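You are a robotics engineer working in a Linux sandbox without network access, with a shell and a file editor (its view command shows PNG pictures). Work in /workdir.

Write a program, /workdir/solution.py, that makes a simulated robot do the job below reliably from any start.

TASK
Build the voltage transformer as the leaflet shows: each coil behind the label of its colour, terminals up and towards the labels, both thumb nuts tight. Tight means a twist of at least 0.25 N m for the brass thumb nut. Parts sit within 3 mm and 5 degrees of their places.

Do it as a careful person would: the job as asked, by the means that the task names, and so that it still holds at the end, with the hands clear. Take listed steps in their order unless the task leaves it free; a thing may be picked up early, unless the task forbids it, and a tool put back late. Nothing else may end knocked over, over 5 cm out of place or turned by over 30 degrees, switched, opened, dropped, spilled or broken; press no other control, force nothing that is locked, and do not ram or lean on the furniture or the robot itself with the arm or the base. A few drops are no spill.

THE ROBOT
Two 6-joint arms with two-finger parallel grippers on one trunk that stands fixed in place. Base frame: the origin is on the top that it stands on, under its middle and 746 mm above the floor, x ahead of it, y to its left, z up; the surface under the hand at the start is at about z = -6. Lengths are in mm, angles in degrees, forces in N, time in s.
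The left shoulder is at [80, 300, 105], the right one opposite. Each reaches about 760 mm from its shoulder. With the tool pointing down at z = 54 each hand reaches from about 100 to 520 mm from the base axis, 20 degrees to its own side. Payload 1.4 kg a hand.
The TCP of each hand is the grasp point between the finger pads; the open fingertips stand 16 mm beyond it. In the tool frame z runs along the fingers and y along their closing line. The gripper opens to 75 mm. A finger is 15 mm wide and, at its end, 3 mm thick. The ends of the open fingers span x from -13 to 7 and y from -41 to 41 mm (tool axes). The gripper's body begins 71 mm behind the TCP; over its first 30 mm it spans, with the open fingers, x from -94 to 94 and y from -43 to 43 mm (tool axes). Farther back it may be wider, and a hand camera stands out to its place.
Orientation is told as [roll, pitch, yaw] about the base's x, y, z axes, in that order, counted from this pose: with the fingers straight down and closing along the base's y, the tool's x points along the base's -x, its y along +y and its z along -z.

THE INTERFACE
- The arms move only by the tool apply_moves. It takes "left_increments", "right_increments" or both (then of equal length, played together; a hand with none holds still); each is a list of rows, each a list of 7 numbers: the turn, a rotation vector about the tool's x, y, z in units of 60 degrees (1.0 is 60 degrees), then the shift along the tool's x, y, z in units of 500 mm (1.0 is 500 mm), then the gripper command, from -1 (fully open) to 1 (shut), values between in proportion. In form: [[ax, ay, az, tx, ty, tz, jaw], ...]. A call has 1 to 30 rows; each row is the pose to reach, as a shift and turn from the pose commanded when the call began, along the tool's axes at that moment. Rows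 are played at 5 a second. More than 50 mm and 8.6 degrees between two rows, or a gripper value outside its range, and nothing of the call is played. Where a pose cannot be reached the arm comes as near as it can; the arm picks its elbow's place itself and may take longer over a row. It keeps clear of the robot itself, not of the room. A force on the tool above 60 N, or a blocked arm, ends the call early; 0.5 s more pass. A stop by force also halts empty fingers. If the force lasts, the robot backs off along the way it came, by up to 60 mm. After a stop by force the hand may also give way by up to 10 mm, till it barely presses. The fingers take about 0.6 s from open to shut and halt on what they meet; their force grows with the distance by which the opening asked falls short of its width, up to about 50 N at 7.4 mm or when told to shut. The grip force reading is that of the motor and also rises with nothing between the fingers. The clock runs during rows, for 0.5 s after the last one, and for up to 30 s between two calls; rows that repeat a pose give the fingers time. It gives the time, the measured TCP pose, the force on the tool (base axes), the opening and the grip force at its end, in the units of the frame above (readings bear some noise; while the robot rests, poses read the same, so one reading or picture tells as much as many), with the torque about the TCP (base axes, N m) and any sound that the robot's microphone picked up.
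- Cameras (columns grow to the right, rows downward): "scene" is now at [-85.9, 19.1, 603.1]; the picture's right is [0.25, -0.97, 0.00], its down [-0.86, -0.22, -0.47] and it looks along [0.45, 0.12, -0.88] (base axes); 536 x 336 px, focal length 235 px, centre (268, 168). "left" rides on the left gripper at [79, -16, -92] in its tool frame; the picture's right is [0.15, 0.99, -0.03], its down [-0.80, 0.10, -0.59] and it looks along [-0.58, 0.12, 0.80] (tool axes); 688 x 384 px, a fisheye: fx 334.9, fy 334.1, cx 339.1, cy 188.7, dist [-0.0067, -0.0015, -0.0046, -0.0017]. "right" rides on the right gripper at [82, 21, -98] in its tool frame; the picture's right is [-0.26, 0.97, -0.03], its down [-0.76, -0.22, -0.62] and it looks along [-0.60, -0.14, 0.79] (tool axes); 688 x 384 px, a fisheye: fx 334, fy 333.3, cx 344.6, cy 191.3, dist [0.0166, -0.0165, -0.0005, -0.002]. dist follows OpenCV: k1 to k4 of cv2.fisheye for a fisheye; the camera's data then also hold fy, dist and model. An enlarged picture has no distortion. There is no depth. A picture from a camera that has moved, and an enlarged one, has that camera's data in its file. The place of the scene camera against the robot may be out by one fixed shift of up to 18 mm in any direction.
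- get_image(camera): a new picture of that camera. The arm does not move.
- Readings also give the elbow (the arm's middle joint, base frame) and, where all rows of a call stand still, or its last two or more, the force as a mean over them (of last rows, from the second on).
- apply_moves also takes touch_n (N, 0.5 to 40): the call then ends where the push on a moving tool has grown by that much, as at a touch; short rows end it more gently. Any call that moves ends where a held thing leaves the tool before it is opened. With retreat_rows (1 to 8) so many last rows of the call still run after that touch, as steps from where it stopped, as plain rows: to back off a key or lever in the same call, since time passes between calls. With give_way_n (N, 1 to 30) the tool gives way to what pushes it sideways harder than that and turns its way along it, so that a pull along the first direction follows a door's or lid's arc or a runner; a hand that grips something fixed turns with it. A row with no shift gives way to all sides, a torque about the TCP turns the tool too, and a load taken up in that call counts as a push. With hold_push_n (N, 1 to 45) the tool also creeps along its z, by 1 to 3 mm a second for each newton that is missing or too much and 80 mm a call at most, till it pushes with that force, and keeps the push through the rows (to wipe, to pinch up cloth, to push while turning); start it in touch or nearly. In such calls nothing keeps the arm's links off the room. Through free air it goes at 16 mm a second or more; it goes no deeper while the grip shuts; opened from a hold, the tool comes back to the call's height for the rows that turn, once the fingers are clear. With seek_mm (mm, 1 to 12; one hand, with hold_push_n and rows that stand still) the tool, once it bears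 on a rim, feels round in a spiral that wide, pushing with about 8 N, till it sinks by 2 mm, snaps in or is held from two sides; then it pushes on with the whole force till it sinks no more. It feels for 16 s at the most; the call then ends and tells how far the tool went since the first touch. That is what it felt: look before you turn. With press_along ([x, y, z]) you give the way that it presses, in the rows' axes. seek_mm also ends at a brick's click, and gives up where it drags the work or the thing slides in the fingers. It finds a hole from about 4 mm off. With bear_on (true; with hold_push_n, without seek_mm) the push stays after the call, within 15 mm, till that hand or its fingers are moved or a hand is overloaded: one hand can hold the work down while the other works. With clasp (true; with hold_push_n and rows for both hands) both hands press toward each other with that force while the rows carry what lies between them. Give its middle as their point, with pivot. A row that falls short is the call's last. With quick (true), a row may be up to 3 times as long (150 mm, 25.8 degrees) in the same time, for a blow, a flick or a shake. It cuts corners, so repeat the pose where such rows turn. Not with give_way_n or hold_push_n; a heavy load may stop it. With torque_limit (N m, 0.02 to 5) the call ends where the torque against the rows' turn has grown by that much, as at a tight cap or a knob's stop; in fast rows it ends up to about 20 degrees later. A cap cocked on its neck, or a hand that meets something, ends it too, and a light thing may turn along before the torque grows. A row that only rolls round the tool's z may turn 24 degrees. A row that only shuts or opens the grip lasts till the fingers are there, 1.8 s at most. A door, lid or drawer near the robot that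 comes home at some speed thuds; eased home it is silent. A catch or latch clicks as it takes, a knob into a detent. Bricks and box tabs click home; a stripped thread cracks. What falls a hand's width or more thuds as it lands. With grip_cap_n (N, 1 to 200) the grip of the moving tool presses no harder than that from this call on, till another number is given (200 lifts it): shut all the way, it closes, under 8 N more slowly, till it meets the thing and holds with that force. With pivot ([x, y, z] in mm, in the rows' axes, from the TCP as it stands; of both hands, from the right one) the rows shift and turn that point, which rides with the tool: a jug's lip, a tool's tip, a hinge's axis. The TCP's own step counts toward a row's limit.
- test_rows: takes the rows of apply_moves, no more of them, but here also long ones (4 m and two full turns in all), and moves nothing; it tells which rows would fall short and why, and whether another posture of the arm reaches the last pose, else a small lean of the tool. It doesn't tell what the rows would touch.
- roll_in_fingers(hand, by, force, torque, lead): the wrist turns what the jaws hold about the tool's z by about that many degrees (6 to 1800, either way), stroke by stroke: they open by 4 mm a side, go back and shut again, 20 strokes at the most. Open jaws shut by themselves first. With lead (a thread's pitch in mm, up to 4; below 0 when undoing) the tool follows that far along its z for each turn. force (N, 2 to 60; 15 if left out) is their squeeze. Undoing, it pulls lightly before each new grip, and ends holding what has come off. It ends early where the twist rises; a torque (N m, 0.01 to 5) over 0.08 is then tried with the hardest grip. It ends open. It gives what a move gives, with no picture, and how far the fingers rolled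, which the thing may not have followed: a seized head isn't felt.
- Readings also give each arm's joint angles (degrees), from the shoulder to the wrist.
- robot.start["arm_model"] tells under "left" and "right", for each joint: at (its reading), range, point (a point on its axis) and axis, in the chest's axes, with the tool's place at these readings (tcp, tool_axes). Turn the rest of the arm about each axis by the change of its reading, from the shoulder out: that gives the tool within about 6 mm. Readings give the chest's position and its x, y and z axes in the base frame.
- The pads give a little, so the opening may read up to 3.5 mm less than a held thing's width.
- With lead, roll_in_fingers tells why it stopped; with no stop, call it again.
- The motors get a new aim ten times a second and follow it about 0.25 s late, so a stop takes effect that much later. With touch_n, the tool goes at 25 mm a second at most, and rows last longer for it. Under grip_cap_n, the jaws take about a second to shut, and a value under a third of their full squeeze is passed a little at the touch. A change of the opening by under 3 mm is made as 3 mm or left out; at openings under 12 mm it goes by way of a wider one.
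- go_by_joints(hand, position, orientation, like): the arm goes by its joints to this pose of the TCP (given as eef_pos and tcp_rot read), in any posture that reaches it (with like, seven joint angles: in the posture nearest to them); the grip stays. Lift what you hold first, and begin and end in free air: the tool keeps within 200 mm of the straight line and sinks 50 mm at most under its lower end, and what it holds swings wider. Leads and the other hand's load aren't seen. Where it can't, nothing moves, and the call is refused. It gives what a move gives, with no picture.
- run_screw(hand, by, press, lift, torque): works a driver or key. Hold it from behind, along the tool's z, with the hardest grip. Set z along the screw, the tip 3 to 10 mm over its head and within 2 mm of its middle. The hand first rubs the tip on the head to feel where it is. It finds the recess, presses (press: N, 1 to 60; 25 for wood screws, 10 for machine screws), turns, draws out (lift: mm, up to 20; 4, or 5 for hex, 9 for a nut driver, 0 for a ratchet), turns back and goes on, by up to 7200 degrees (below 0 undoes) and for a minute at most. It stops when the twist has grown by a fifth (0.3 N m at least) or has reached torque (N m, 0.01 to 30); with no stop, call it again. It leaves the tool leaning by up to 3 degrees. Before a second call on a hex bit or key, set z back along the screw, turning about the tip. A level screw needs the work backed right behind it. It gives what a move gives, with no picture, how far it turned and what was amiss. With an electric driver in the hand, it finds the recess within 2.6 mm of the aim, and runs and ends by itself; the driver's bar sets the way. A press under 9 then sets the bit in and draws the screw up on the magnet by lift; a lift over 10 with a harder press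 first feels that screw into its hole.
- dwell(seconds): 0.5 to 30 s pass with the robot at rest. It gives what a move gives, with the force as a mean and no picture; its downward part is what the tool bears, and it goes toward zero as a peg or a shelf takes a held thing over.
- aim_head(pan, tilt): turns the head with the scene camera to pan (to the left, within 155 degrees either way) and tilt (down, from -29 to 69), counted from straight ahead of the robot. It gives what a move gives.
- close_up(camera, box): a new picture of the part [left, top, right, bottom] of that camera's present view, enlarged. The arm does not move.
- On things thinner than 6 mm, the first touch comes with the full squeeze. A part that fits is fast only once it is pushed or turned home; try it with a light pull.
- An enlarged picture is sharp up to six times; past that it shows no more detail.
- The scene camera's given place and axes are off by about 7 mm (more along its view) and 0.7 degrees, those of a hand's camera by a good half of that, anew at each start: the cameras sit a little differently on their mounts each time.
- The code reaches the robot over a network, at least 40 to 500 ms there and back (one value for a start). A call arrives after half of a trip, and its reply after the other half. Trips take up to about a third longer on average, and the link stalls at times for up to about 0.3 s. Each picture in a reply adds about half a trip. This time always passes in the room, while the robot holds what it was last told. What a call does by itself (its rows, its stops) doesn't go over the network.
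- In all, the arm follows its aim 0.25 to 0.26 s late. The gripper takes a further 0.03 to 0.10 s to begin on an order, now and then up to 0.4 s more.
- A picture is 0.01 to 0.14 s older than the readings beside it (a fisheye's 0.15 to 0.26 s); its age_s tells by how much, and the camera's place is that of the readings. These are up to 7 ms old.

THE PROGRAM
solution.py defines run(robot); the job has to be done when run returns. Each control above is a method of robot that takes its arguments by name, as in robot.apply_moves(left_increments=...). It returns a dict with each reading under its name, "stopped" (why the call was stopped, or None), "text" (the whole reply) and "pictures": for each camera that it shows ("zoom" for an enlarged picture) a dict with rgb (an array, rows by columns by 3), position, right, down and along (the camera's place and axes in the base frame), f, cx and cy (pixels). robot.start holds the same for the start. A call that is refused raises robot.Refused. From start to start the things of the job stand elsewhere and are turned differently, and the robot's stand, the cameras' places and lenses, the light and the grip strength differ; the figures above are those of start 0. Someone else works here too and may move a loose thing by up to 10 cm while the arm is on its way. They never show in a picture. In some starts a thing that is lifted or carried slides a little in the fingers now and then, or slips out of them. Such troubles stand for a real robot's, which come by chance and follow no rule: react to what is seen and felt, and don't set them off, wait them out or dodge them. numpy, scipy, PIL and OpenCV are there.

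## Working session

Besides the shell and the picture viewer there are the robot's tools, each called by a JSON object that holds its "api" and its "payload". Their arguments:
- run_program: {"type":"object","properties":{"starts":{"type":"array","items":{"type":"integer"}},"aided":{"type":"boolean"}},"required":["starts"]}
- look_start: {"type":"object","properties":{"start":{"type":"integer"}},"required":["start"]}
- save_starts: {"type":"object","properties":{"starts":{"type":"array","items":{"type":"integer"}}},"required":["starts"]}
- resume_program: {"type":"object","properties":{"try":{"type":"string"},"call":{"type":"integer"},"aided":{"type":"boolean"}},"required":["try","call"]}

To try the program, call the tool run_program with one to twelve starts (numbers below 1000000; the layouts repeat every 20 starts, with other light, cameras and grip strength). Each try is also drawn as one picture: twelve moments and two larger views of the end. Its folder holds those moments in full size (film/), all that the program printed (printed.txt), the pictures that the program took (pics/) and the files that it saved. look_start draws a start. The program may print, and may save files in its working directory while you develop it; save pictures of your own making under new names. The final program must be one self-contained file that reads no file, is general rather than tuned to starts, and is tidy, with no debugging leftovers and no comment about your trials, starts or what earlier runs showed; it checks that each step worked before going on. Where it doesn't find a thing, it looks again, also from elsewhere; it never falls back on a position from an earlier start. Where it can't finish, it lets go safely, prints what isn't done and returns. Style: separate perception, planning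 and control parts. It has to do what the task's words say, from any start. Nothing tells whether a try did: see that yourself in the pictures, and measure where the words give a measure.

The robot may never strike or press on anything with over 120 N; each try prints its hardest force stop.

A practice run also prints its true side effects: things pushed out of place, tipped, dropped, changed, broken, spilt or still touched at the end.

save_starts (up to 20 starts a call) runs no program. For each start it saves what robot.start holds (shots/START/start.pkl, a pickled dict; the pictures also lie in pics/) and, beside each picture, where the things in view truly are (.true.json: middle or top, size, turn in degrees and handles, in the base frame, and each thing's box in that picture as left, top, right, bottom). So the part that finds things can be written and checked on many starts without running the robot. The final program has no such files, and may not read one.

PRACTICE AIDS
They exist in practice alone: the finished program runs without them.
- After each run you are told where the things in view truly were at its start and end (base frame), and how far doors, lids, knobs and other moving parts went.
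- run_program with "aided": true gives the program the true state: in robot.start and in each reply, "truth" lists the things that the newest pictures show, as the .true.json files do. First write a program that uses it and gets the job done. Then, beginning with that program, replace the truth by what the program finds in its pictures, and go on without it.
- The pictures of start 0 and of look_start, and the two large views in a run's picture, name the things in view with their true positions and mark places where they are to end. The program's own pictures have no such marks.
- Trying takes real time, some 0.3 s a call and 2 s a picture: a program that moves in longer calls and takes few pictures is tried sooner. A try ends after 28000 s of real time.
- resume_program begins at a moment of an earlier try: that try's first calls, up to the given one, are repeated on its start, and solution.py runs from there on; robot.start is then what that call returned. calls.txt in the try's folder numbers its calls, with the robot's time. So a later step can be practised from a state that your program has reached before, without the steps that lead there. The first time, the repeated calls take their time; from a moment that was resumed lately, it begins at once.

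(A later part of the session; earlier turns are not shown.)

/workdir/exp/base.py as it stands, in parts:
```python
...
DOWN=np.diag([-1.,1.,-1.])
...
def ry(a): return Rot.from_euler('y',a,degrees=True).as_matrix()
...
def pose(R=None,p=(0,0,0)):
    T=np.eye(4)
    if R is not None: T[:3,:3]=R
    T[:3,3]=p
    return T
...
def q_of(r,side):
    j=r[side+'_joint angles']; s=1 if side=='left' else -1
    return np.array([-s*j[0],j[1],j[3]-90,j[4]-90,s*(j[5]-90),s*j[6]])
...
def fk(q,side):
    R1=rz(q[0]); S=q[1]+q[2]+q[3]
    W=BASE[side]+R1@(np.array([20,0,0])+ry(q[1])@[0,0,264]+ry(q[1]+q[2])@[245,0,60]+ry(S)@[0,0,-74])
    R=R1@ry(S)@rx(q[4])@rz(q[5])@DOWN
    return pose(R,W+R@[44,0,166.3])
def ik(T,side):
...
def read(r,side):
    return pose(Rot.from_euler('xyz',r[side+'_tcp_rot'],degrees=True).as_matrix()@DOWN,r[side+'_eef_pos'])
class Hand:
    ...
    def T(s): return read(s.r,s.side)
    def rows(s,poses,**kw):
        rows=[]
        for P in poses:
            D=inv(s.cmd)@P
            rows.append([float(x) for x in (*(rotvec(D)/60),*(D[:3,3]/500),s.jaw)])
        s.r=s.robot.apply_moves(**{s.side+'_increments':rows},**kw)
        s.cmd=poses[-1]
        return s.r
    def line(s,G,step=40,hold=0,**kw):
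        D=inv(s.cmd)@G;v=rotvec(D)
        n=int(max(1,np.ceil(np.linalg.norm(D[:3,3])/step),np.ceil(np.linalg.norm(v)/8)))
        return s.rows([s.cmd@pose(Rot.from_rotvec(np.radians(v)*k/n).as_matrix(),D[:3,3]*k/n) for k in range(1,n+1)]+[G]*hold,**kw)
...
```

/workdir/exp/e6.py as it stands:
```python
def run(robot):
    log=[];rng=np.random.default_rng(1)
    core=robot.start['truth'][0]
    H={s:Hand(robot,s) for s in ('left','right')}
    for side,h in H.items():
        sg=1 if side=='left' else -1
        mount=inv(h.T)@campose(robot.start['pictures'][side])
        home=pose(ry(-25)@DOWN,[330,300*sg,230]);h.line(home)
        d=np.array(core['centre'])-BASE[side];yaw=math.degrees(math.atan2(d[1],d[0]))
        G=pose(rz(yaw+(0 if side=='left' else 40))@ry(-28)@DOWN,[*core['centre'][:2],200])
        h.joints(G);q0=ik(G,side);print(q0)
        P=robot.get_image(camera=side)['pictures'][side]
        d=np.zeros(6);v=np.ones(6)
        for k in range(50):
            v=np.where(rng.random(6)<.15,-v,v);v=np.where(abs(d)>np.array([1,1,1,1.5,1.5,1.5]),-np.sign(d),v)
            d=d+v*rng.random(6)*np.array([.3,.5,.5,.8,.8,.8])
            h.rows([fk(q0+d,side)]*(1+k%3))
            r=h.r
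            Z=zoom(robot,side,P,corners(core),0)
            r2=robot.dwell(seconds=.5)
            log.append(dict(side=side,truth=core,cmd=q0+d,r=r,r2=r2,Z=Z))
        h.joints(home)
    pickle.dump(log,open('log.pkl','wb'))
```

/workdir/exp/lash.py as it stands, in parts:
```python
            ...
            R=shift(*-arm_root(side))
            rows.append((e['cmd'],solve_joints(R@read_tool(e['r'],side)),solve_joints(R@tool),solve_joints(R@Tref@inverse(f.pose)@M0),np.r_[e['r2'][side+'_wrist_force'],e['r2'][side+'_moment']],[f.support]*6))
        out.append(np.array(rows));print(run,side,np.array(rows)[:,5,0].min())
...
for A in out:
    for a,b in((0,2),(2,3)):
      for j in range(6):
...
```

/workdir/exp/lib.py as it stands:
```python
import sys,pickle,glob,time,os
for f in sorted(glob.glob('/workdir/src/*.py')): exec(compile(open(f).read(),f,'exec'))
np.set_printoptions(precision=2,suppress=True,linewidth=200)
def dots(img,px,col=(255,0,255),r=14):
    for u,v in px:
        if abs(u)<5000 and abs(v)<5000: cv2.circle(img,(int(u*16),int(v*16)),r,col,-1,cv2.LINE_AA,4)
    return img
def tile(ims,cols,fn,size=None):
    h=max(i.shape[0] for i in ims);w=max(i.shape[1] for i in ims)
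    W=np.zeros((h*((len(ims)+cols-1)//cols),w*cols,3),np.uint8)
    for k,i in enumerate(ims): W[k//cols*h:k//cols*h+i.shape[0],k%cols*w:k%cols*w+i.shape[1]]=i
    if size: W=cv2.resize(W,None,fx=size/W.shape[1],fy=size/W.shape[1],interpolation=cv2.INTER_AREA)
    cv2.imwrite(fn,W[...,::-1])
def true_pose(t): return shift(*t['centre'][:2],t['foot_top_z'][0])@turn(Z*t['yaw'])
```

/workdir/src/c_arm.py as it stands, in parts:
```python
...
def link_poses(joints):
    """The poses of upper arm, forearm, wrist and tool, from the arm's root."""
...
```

View /tmp/m.png

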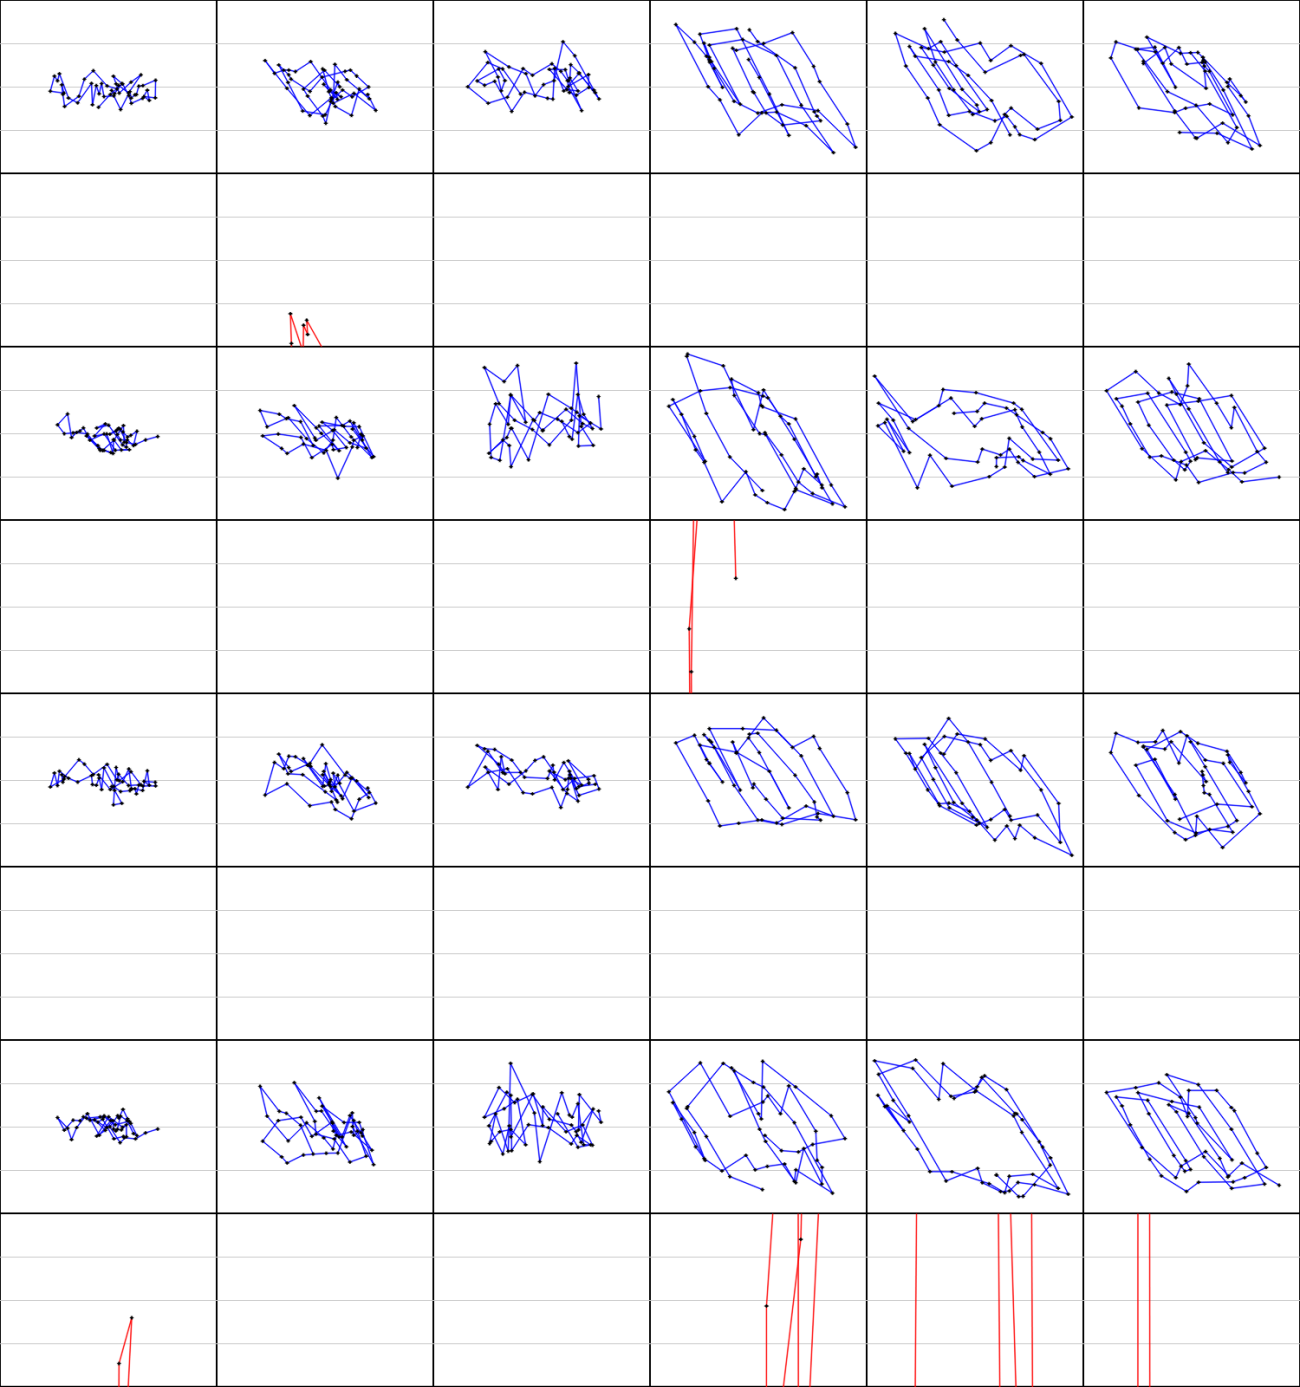

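```bash
cd /workdir && sed -i 's/@inverse(f.pose)@M0)/@inverse(f.pose)@inverse(M0))/; s/for a,b in((0,2),(2,3)):/for a,b in((2,3),):/' exp/lash.py && python3 exp/lash.py 009_start6 009_start31 >/dev/null; cat > /tmp/b.py <<'EOF'
exec(open('/workdir/exp/lib.py').read())
out=pickle.load(open('/tmp/lash.pkl','rb'))
for A in out:
    P=np.array([[link_poses(q)[3][:3,3] for q in a[:4]] for a in A])
    print('read-cmd',(P[:,2]-P[:,0]).std(0),'creep',[(P[k::3,2]-P[k::3,1]).std(0) for k in range(3)],'true-read',(P[:,3]-P[:,2]).std(0))
A=out[2]
for a in A[:14]: print(a[0]-A[0,0],a[1]-a[0],a[2]-a[0])
log=pickle.load(open('runs/009_start31/log.pkl','rb'))
print(log[3]['r']['text'][-300:],log[3]['Z']['age_s'])
EOF
python3 /tmp/b.py
```

```text
read-cmd [1.42 1.53 1.07] creep [array([0.28, 0.34, 0.17]), array([0.2 , 0.12, 0.15]), array([0.13, 0.09, 0.07])] true-read [0.54 0.64 0.2 ]
read-cmd [1.65 1.88 1.35] creep [array([0.33, 0.36, 0.3 ]), array([0.16, 0.1 , 0.2 ]), array([0.14, 0.12, 0.04])] true-read [0.72 0.4  0.38]
read-cmd [1.37 1.45 0.86] creep [array([0.28, 0.41, 0.29]), array([0.21, 0.13, 0.21]), array([0.07, 0.08, 0.02])] true-read [0.68 0.59 0.37]
read-cmd [1.48 1.73 1.07] creep [array([0.45, 0.42, 0.4 ]), array([0.13, 0.06, 0.08]), array([0.08, 0.11, 0.08])] true-read [0.98 0.64 0.52]
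[0. 0. 0. 0. 0. 0.] [-0.11  0.04  0.16  0.45 -0.43 -0.68] [-0.07  0.07  0.09  0.49 -0.41 -0.45]
[ 0.06  0.13 -0.38  0.22 -0.39  0.78] [-0.06 -0.03  0.08  0.32 -0.08 -0.58] [-0.11 -0.05  0.09  0.32 -0.02 -0.27]
[ 0.22  0.19 -0.69  0.85 -0.88  1.52] [-0.26 -0.13  0.34 -0.32  0.44 -0.3 ] [-0.26 -0.13  0.34 -0.32  0.44 -0.3 ]
[ 0.04  0.32 -1.11  0.44 -1.29  0.92] [-0.27  0.04 -0.06  0.11  0.71  0.19] [-0.28  0.06 -0.08  0.11  0.72  0.2 ]
[ 0.1   0.36 -0.68 -0.25 -1.99  0.54] [ 0.11 -0.11  0.18  0.32  0.3   0.35] [ 0.15 -0.03  0.09  0.33  0.13  0.23]
[ 0.16  0.04 -0.28 -1.02 -2.11  0.15] [-0.01 -0.    0.05  0.53  0.31  0.52] [-0.   -0.06  0.13  0.41  0.31  0.52]
[ 0.41 -0.4   0.05 -0.83 -1.49 -0.02] [ 0.12  0.27 -0.13  0.17 -0.23  0.27] [ 0.1   0.25 -0.14  0.2  -0.27  0.2 ]
[ 0.62 -0.31  0.25 -0.82 -1.28 -0.35] [-0.05  0.17 -0.15  0.2  -0.26  0.58] [-0.05  0.17 -0.15  0.2  -0.26  0.58]
[ 0.36  0.    0.66 -0.55 -0.85 -0.51] [-0.06 -0.07 -0.08 -0.02 -0.36  0.45] [-0.06 -0.07 -0.08 -0.02 -0.36  0.45]
[ 0.15  0.07  0.84 -0.88 -0.32 -0.88] [ 0.04  0.18 -0.3   0.24 -0.63  0.56] [ 0.07  0.19 -0.31  0.24 -0.69  0.44]
[ 0.11  0.17  0.99 -1.14 -0.07 -1.34] [ 0.13  0.02 -0.2   0.51 -0.68  0.44] [ 0.01  0.01 -0.1   0.52 -0.53  0.54]
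[-0.09  0.42  1.03 -1.53  0.1  -1.44] [ 0.17 -0.21  0.11  0.43 -0.62  0.42] [ 0.19 -0.21  0.11  0.43 -0.67  0.32]
[-0.38  0.62  1.17 -0.85  0.2  -0.86] [ 0.09  0.04 -0.1  -0.24 -0.53 -0.19] [ 0.07  0.03 -0.09 -0.24 -0.52 -0.17]
[-0.57  0.97  1.43 -0.6   0.52 -0.1 ] [ 0.19 -0.2  -0.03 -0.53 -0.66 -0.6 ] [ 0.19 -0.2  -0.03 -0.53 -0.66 -0.6 ]
r_force: 0.1
right_joint angles: [0.2, 24.8, 0.0, 73.0, 81.9, 89.4, 0.8]
right_elbow: [191.1, -299.0, 345.0]
left joints allow a turn about the tool's z of: [120.0, -120.0]
chest position: [0.0, -0.1, 104.9]
chest axes: [[1.0, 0.0, 0.0], [0.0, 1.0, 0.0], [0.0, 0.0, 1.0]]
head pan, tilt: [-8.2, 59.7] 0.21
```

View /tmp/m.png

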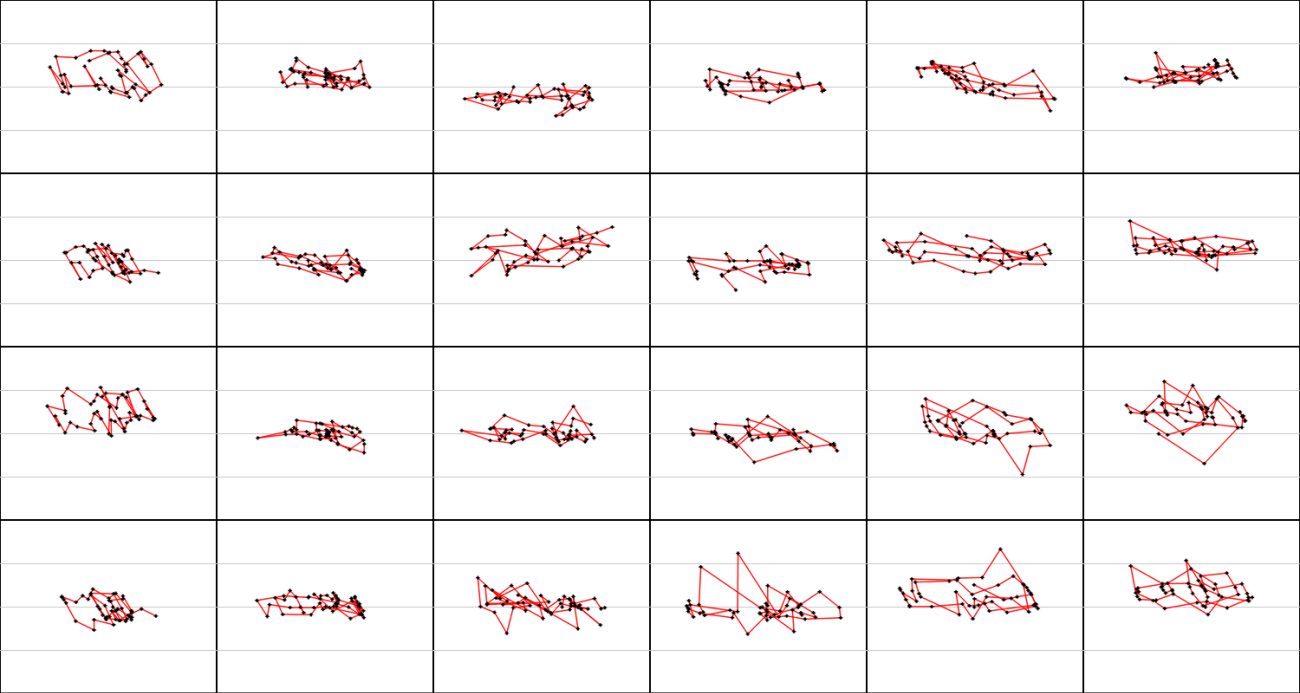

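```bash
cd /workdir && cat > exp/e7.py <<'EOF'
def run(robot):
    log=[];side='left';h=Hand(robot,side)
    G=pose(ry(-25)@DOWN,[400,300,190]);h.line(G,hold=3);q0=ik(G,side)
    def go(d,tag,n=1,hold=2):
        a=ik(h.cmd,side)
        h.rows([fk(a+(q0+d-a)*(k+1)/n,side) for k in range(n)]+[fk(q0+d,side)]*hold)
        log.append((tag,d.copy(),ik(h.T,side)-q0,h.T[:3,3]-G[:3,3],h.cmd[:3,3]-G[:3,3],q_of(h.r,side)-q0))
    d=np.zeros(6)
    for k in range(10): go(d,'zero')
    for j in (0,1,3):
        for k in range(40):
            d[j]+=(.04 if j<3 else .08)*(1 if k<16 else -1);go(d,'j%d'%j)
    for n in (1,8):
        for k in range(24):
            d+=.25*(1 if k<10 else -1);go(d,'all%d'%n,n)
    pickle.dump(log,open('log.pkl','wb'))
EOF
cat exp/base.py exp/e7.py > solution.py
```

```text
(no output)
```

{"api": "run_program", "payload": {"starts": [31], "aided": true}}

```text
start 31: the program ran to its end; ended at 255 s after 179 calls; force stops 0; side effects: none; picture: runs/010_start31/film.png
truly, at the start (base frame, mm): transformer core middle [204.0, 51.0, 65.0], turned 87.0 degrees; pressboard collar middle [454.0, 409.0, -5.0], turned -152.0 degrees; red coil middle [336.0, 148.0, 21.0], turned 51.0 degrees; pressboard collar middle [153.0, -134.0, -5.0], turned -65.0 degrees; blue coil middle [371.0, -184.0, 21.0], turned -138.0 degrees; iron yoke middle [465.0, 133.0, 3.0], turned 60.0 degrees; clamp bar middle [229.0, -395.0, -5.0], turned 147.0 degrees; brass thumb nut middle [303.0, 284.0, -3.0], turned -5.0 degrees; brass thumb nut middle [371.0, -254.0, -3.0], turned -30.0 degrees; transformer leaflet middle [602.0, -15.0, 123.0], turned -94.0 degrees
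truly, at the end (base frame, mm): transformer core middle [204.0, 51.0, 65.0], turned 87.0 degrees; pressboard collar middle [454.0, 409.0, -5.0], turned -152.0 degrees; red coil middle [336.0, 148.0, 21.0], turned 51.0 degrees; pressboard collar middle [153.0, -134.0, -5.0], turned -65.0 degrees; blue coil middle [371.0, -184.0, 21.0], turned -138.0 degrees; iron yoke middle [465.0, 133.0, 3.0], turned 60.0 degrees; clamp bar middle [229.0, -395.0, -5.0], turned 147.0 degrees; brass thumb nut middle [303.0, 284.0, -3.0], turned -5.0 degrees; brass thumb nut middle [371.0, -254.0, -3.0], turned -30.0 degrees; transformer leaflet middle [602.0, -15.0, 123.0], turned -94.0 degrees
```

```bash
cd /workdir && cat > /tmp/b.py <<'EOF'
exec(open('/workdir/exp/lib.py').read())
log=pickle.load(open(sorted(glob.glob('runs/*_start31'))[-1]+'/log.pkl','rb'))
ims=[]
for j in range(6):
    im=np.full((170,1300,3),255,np.uint8);cv2.rectangle(im,(0,0),(1299,169),(0,0,0))
    x=10+7*np.arange(len(log))
    for g in(-.5,0,.5): cv2.line(im,(0,int(85-g*100)),(1300,int(85-g*100)),(200,200,200))
    for y,c in(([e[1][j]*.3 for e in log],(0,160,0)),([e[2][j]-e[1][j] for e in log],(255,0,0))):
        p=np.c_[x,85-100*np.array(y)];cv2.polylines(im,[(p*16).astype(np.int32)],False,c,1,cv2.LINE_AA,4);dots(im,p,c,24)
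    ims.append(im)
tile(ims,1,'/tmp/m.png')
for e in log[:24]: print(e[0],e[4],e[3])
EOF
python3 /tmp/b.py
```

```text
zero [-0.  0.  0.] [-1.6 -1.  -0.6]
zero [-0.  0.  0.] [-1.6 -1.  -0.6]
zero [-0.  0.  0.] [-1.6 -1.  -0.6]
zero [-0.  0.  0.] [-1.6 -1.  -0.6]
zero [-0.  0.  0.] [-1.6 -1.  -0.6]
zero [-0.  0.  0.] [-1.6 -1.  -0.6]
zero [-0.  0.  0.] [-1.6 -1.  -0.6]
zero [-0.  0.  0.] [-1.6 -1.  -0.6]
zero [-0.  0.  0.] [-1.6 -1.  -0.6]
zero [-0.  0.  0.] [-1.6 -1.  -0.6]
j0 [-0.    0.24  0.  ] [-1.6 -1.  -0.6]
j0 [-0.    0.47  0.  ] [-1.6 -1.  -0.6]
j0 [-0.    0.71  0.  ] [-1.5 -0.9 -0.7]
j0 [-0.    0.95  0.  ] [-1.8 -0.6 -0.8]
j0 [-0.    1.19  0.  ] [-1.8 -0.6 -0.8]
j0 [-0.    1.42  0.  ] [-1.8 -0.6 -0.8]
j0 [-0.    1.66  0.  ] [-1.8 -0.6 -0.8]
j0 [-0.01  1.9   0.  ] [-1.6  0.5 -1. ]
j0 [-0.01  2.14  0.  ] [-1.6  0.5 -1. ]
j0 [-0.01  2.37  0.  ] [-1.6  0.6 -1. ]
j0 [-0.01  2.61  0.  ] [-1.6  0.6 -1. ]
j0 [-0.01  2.85  0.  ] [-1.6  0.6 -1. ]
j0 [-0.01  3.09  0.  ] [-1.6  0.6 -1. ]
j0 [-0.02  3.32  0.  ] [-1.6  0.6 -1. ]
```

View /tmp/m.png

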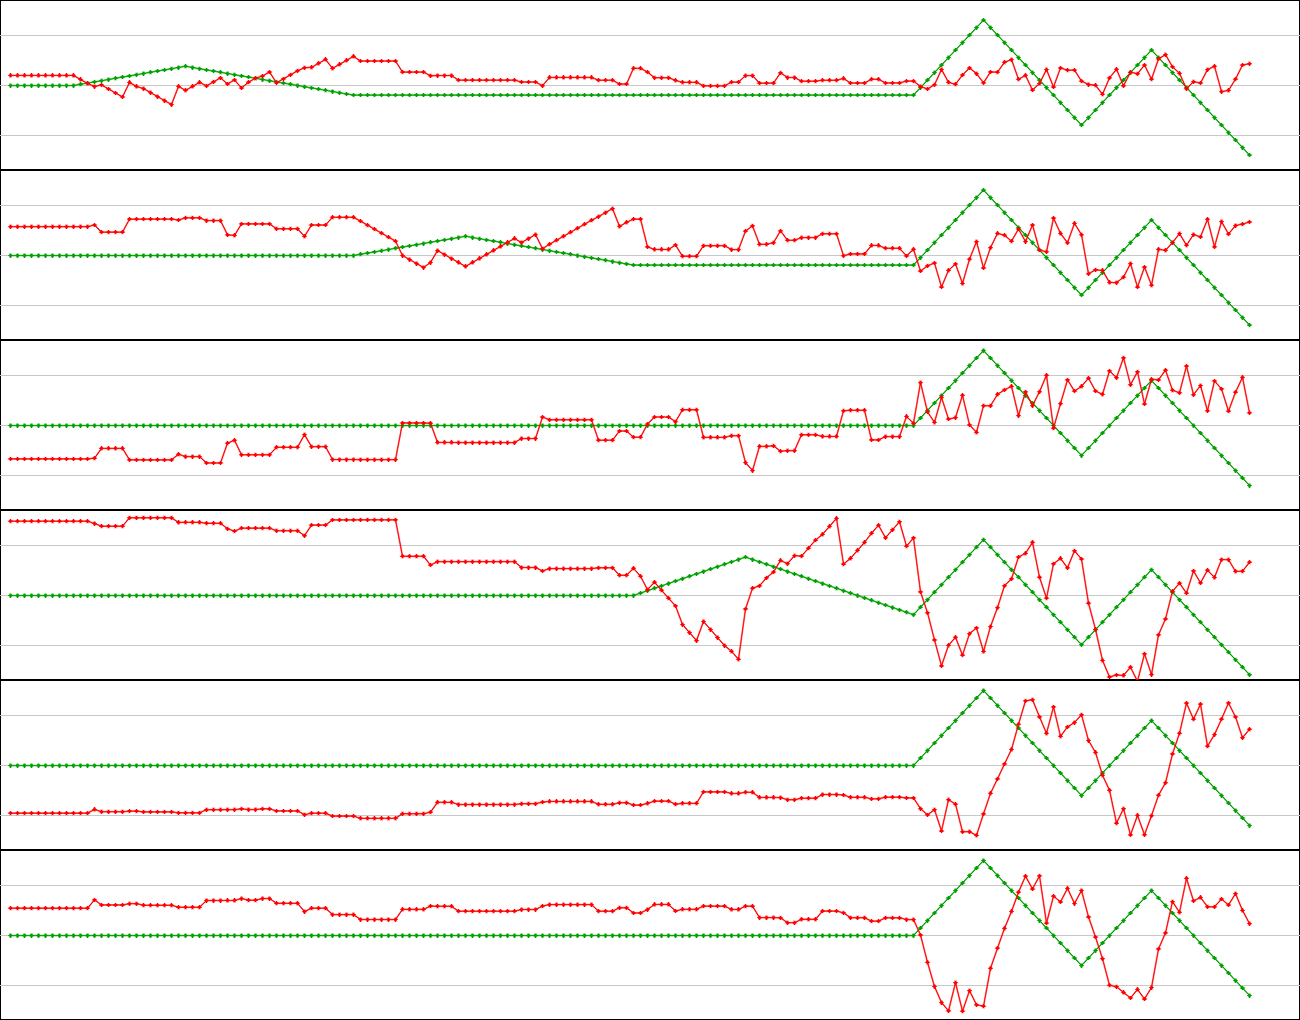

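```bash
cd /workdir && sed -i "s/^for use in (.*/for use in ('cam off grav sgn base',):/" exp/cal.py && (for r in 6 31; do python3 exp/cal.py 007_start$r | grep -v low & done; wait; python3 exp/cal.py 007_start7 | grep -v low); cat > /tmp/b.py <<'EOF'
exec(open('/workdir/exp/lib.py').read())
ims=[]
for s in (0,2,5,9,10,12,13,15,16,18,19,4):
    im=pickle.load(open(f'shots/{s}/start.pkl','rb'))['pictures']['scene']['rgb'].copy();cv2.putText(im,str(s),(5,25),0,.8,(255,255,0),2);ims.append(im)
tile(ims,3,'/tmp/m.png')
EOF
python3 /tmp/b.py
```

```text
cam off grav sgn base 50 cost 992 rms [0.22 0.13 0.16 0.89 1.97 0.87]
    [-0.55  0.    1.45 -1.73  1.53 -2.02] [ 0.26  0.41 -0.76  3.31 -1.92  8.35] [-0.    0.42 -0.03  0.81  0.76  0.  ] [-0.36 -1.34 -0.06 -1.99 -1.88  4.35] [ 0.    0.38  0.16 -0.32  0.03 -0.  ]
    [ 0.06 -0.15  0.01  1.36 -1.   -2.04] [-0.41  0.94 -0.85 -3.06  0.12  6.06] [ 0.   -0.06  0.55 -0.19 -0.43  0.  ] [-0.31 -0.6   0.01 -1.19 -0.52  0.34] [-0.   -0.    0.   -1.5   0.14 -0.  ]
cam off grav sgn base 46 cost 294 rms [0.11 0.15 0.13 0.92 0.55 0.37]
    [ 0.66 -0.15  1.29 -2.95 -2.36 -3.69] [-0.08 -0.57  1.24  2.55 -1.05 -1.9 ] [ 0.    0.06 -0.31  0.6  -0.12 -0.  ] [-0.08 -0.74  0.07 -9.24  0.56  4.76] [-0.    0.42  0.14 -0.33  0.2  -0.  ]
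    [ 0.17  0.42  0.14 -2.81 -1.29  2.3 ] [-0.14  0.02 -0.03 -1.48 -0.51 -2.73] [ 0.    0.41  0.53  0.69  0.53 -0.  ] [  0.45  -1.33   0.02 -10.45   3.01   4.12] [ 0.    0.34  0.02 -0.31  0.08 -0.  ]
cam off grav sgn base 33 cost 248 rms [0.15 0.09 0.13 0.47 1.06 0.48]
    [ 1.08 -0.54  0.65  1.96 -1.33 -0.87] [ 0.12  0.08 -0.06  1.   -0.14 -2.1 ] [-0.    2.07  0.62  0.82 -0.31 -0.  ] [ 0.31 -0.86  0.12  9.   -1.96  0.67] [ 0.    0.11  0.07  0.22  0.33 -0.  ]
    [ 0.67 -0.41  0.45 -4.79 -0.26  2.1 ] [ 0.1   0.37 -0.32 -2.29  2.47 -1.31] [-0.    0.35  1.02  0.25  0.47 -0.  ] [  0.49  -1.11   0.07 -10.55  -0.15   5.35] [ 0.    0.48  0.05 -0.54  0.03  0.  ]
```

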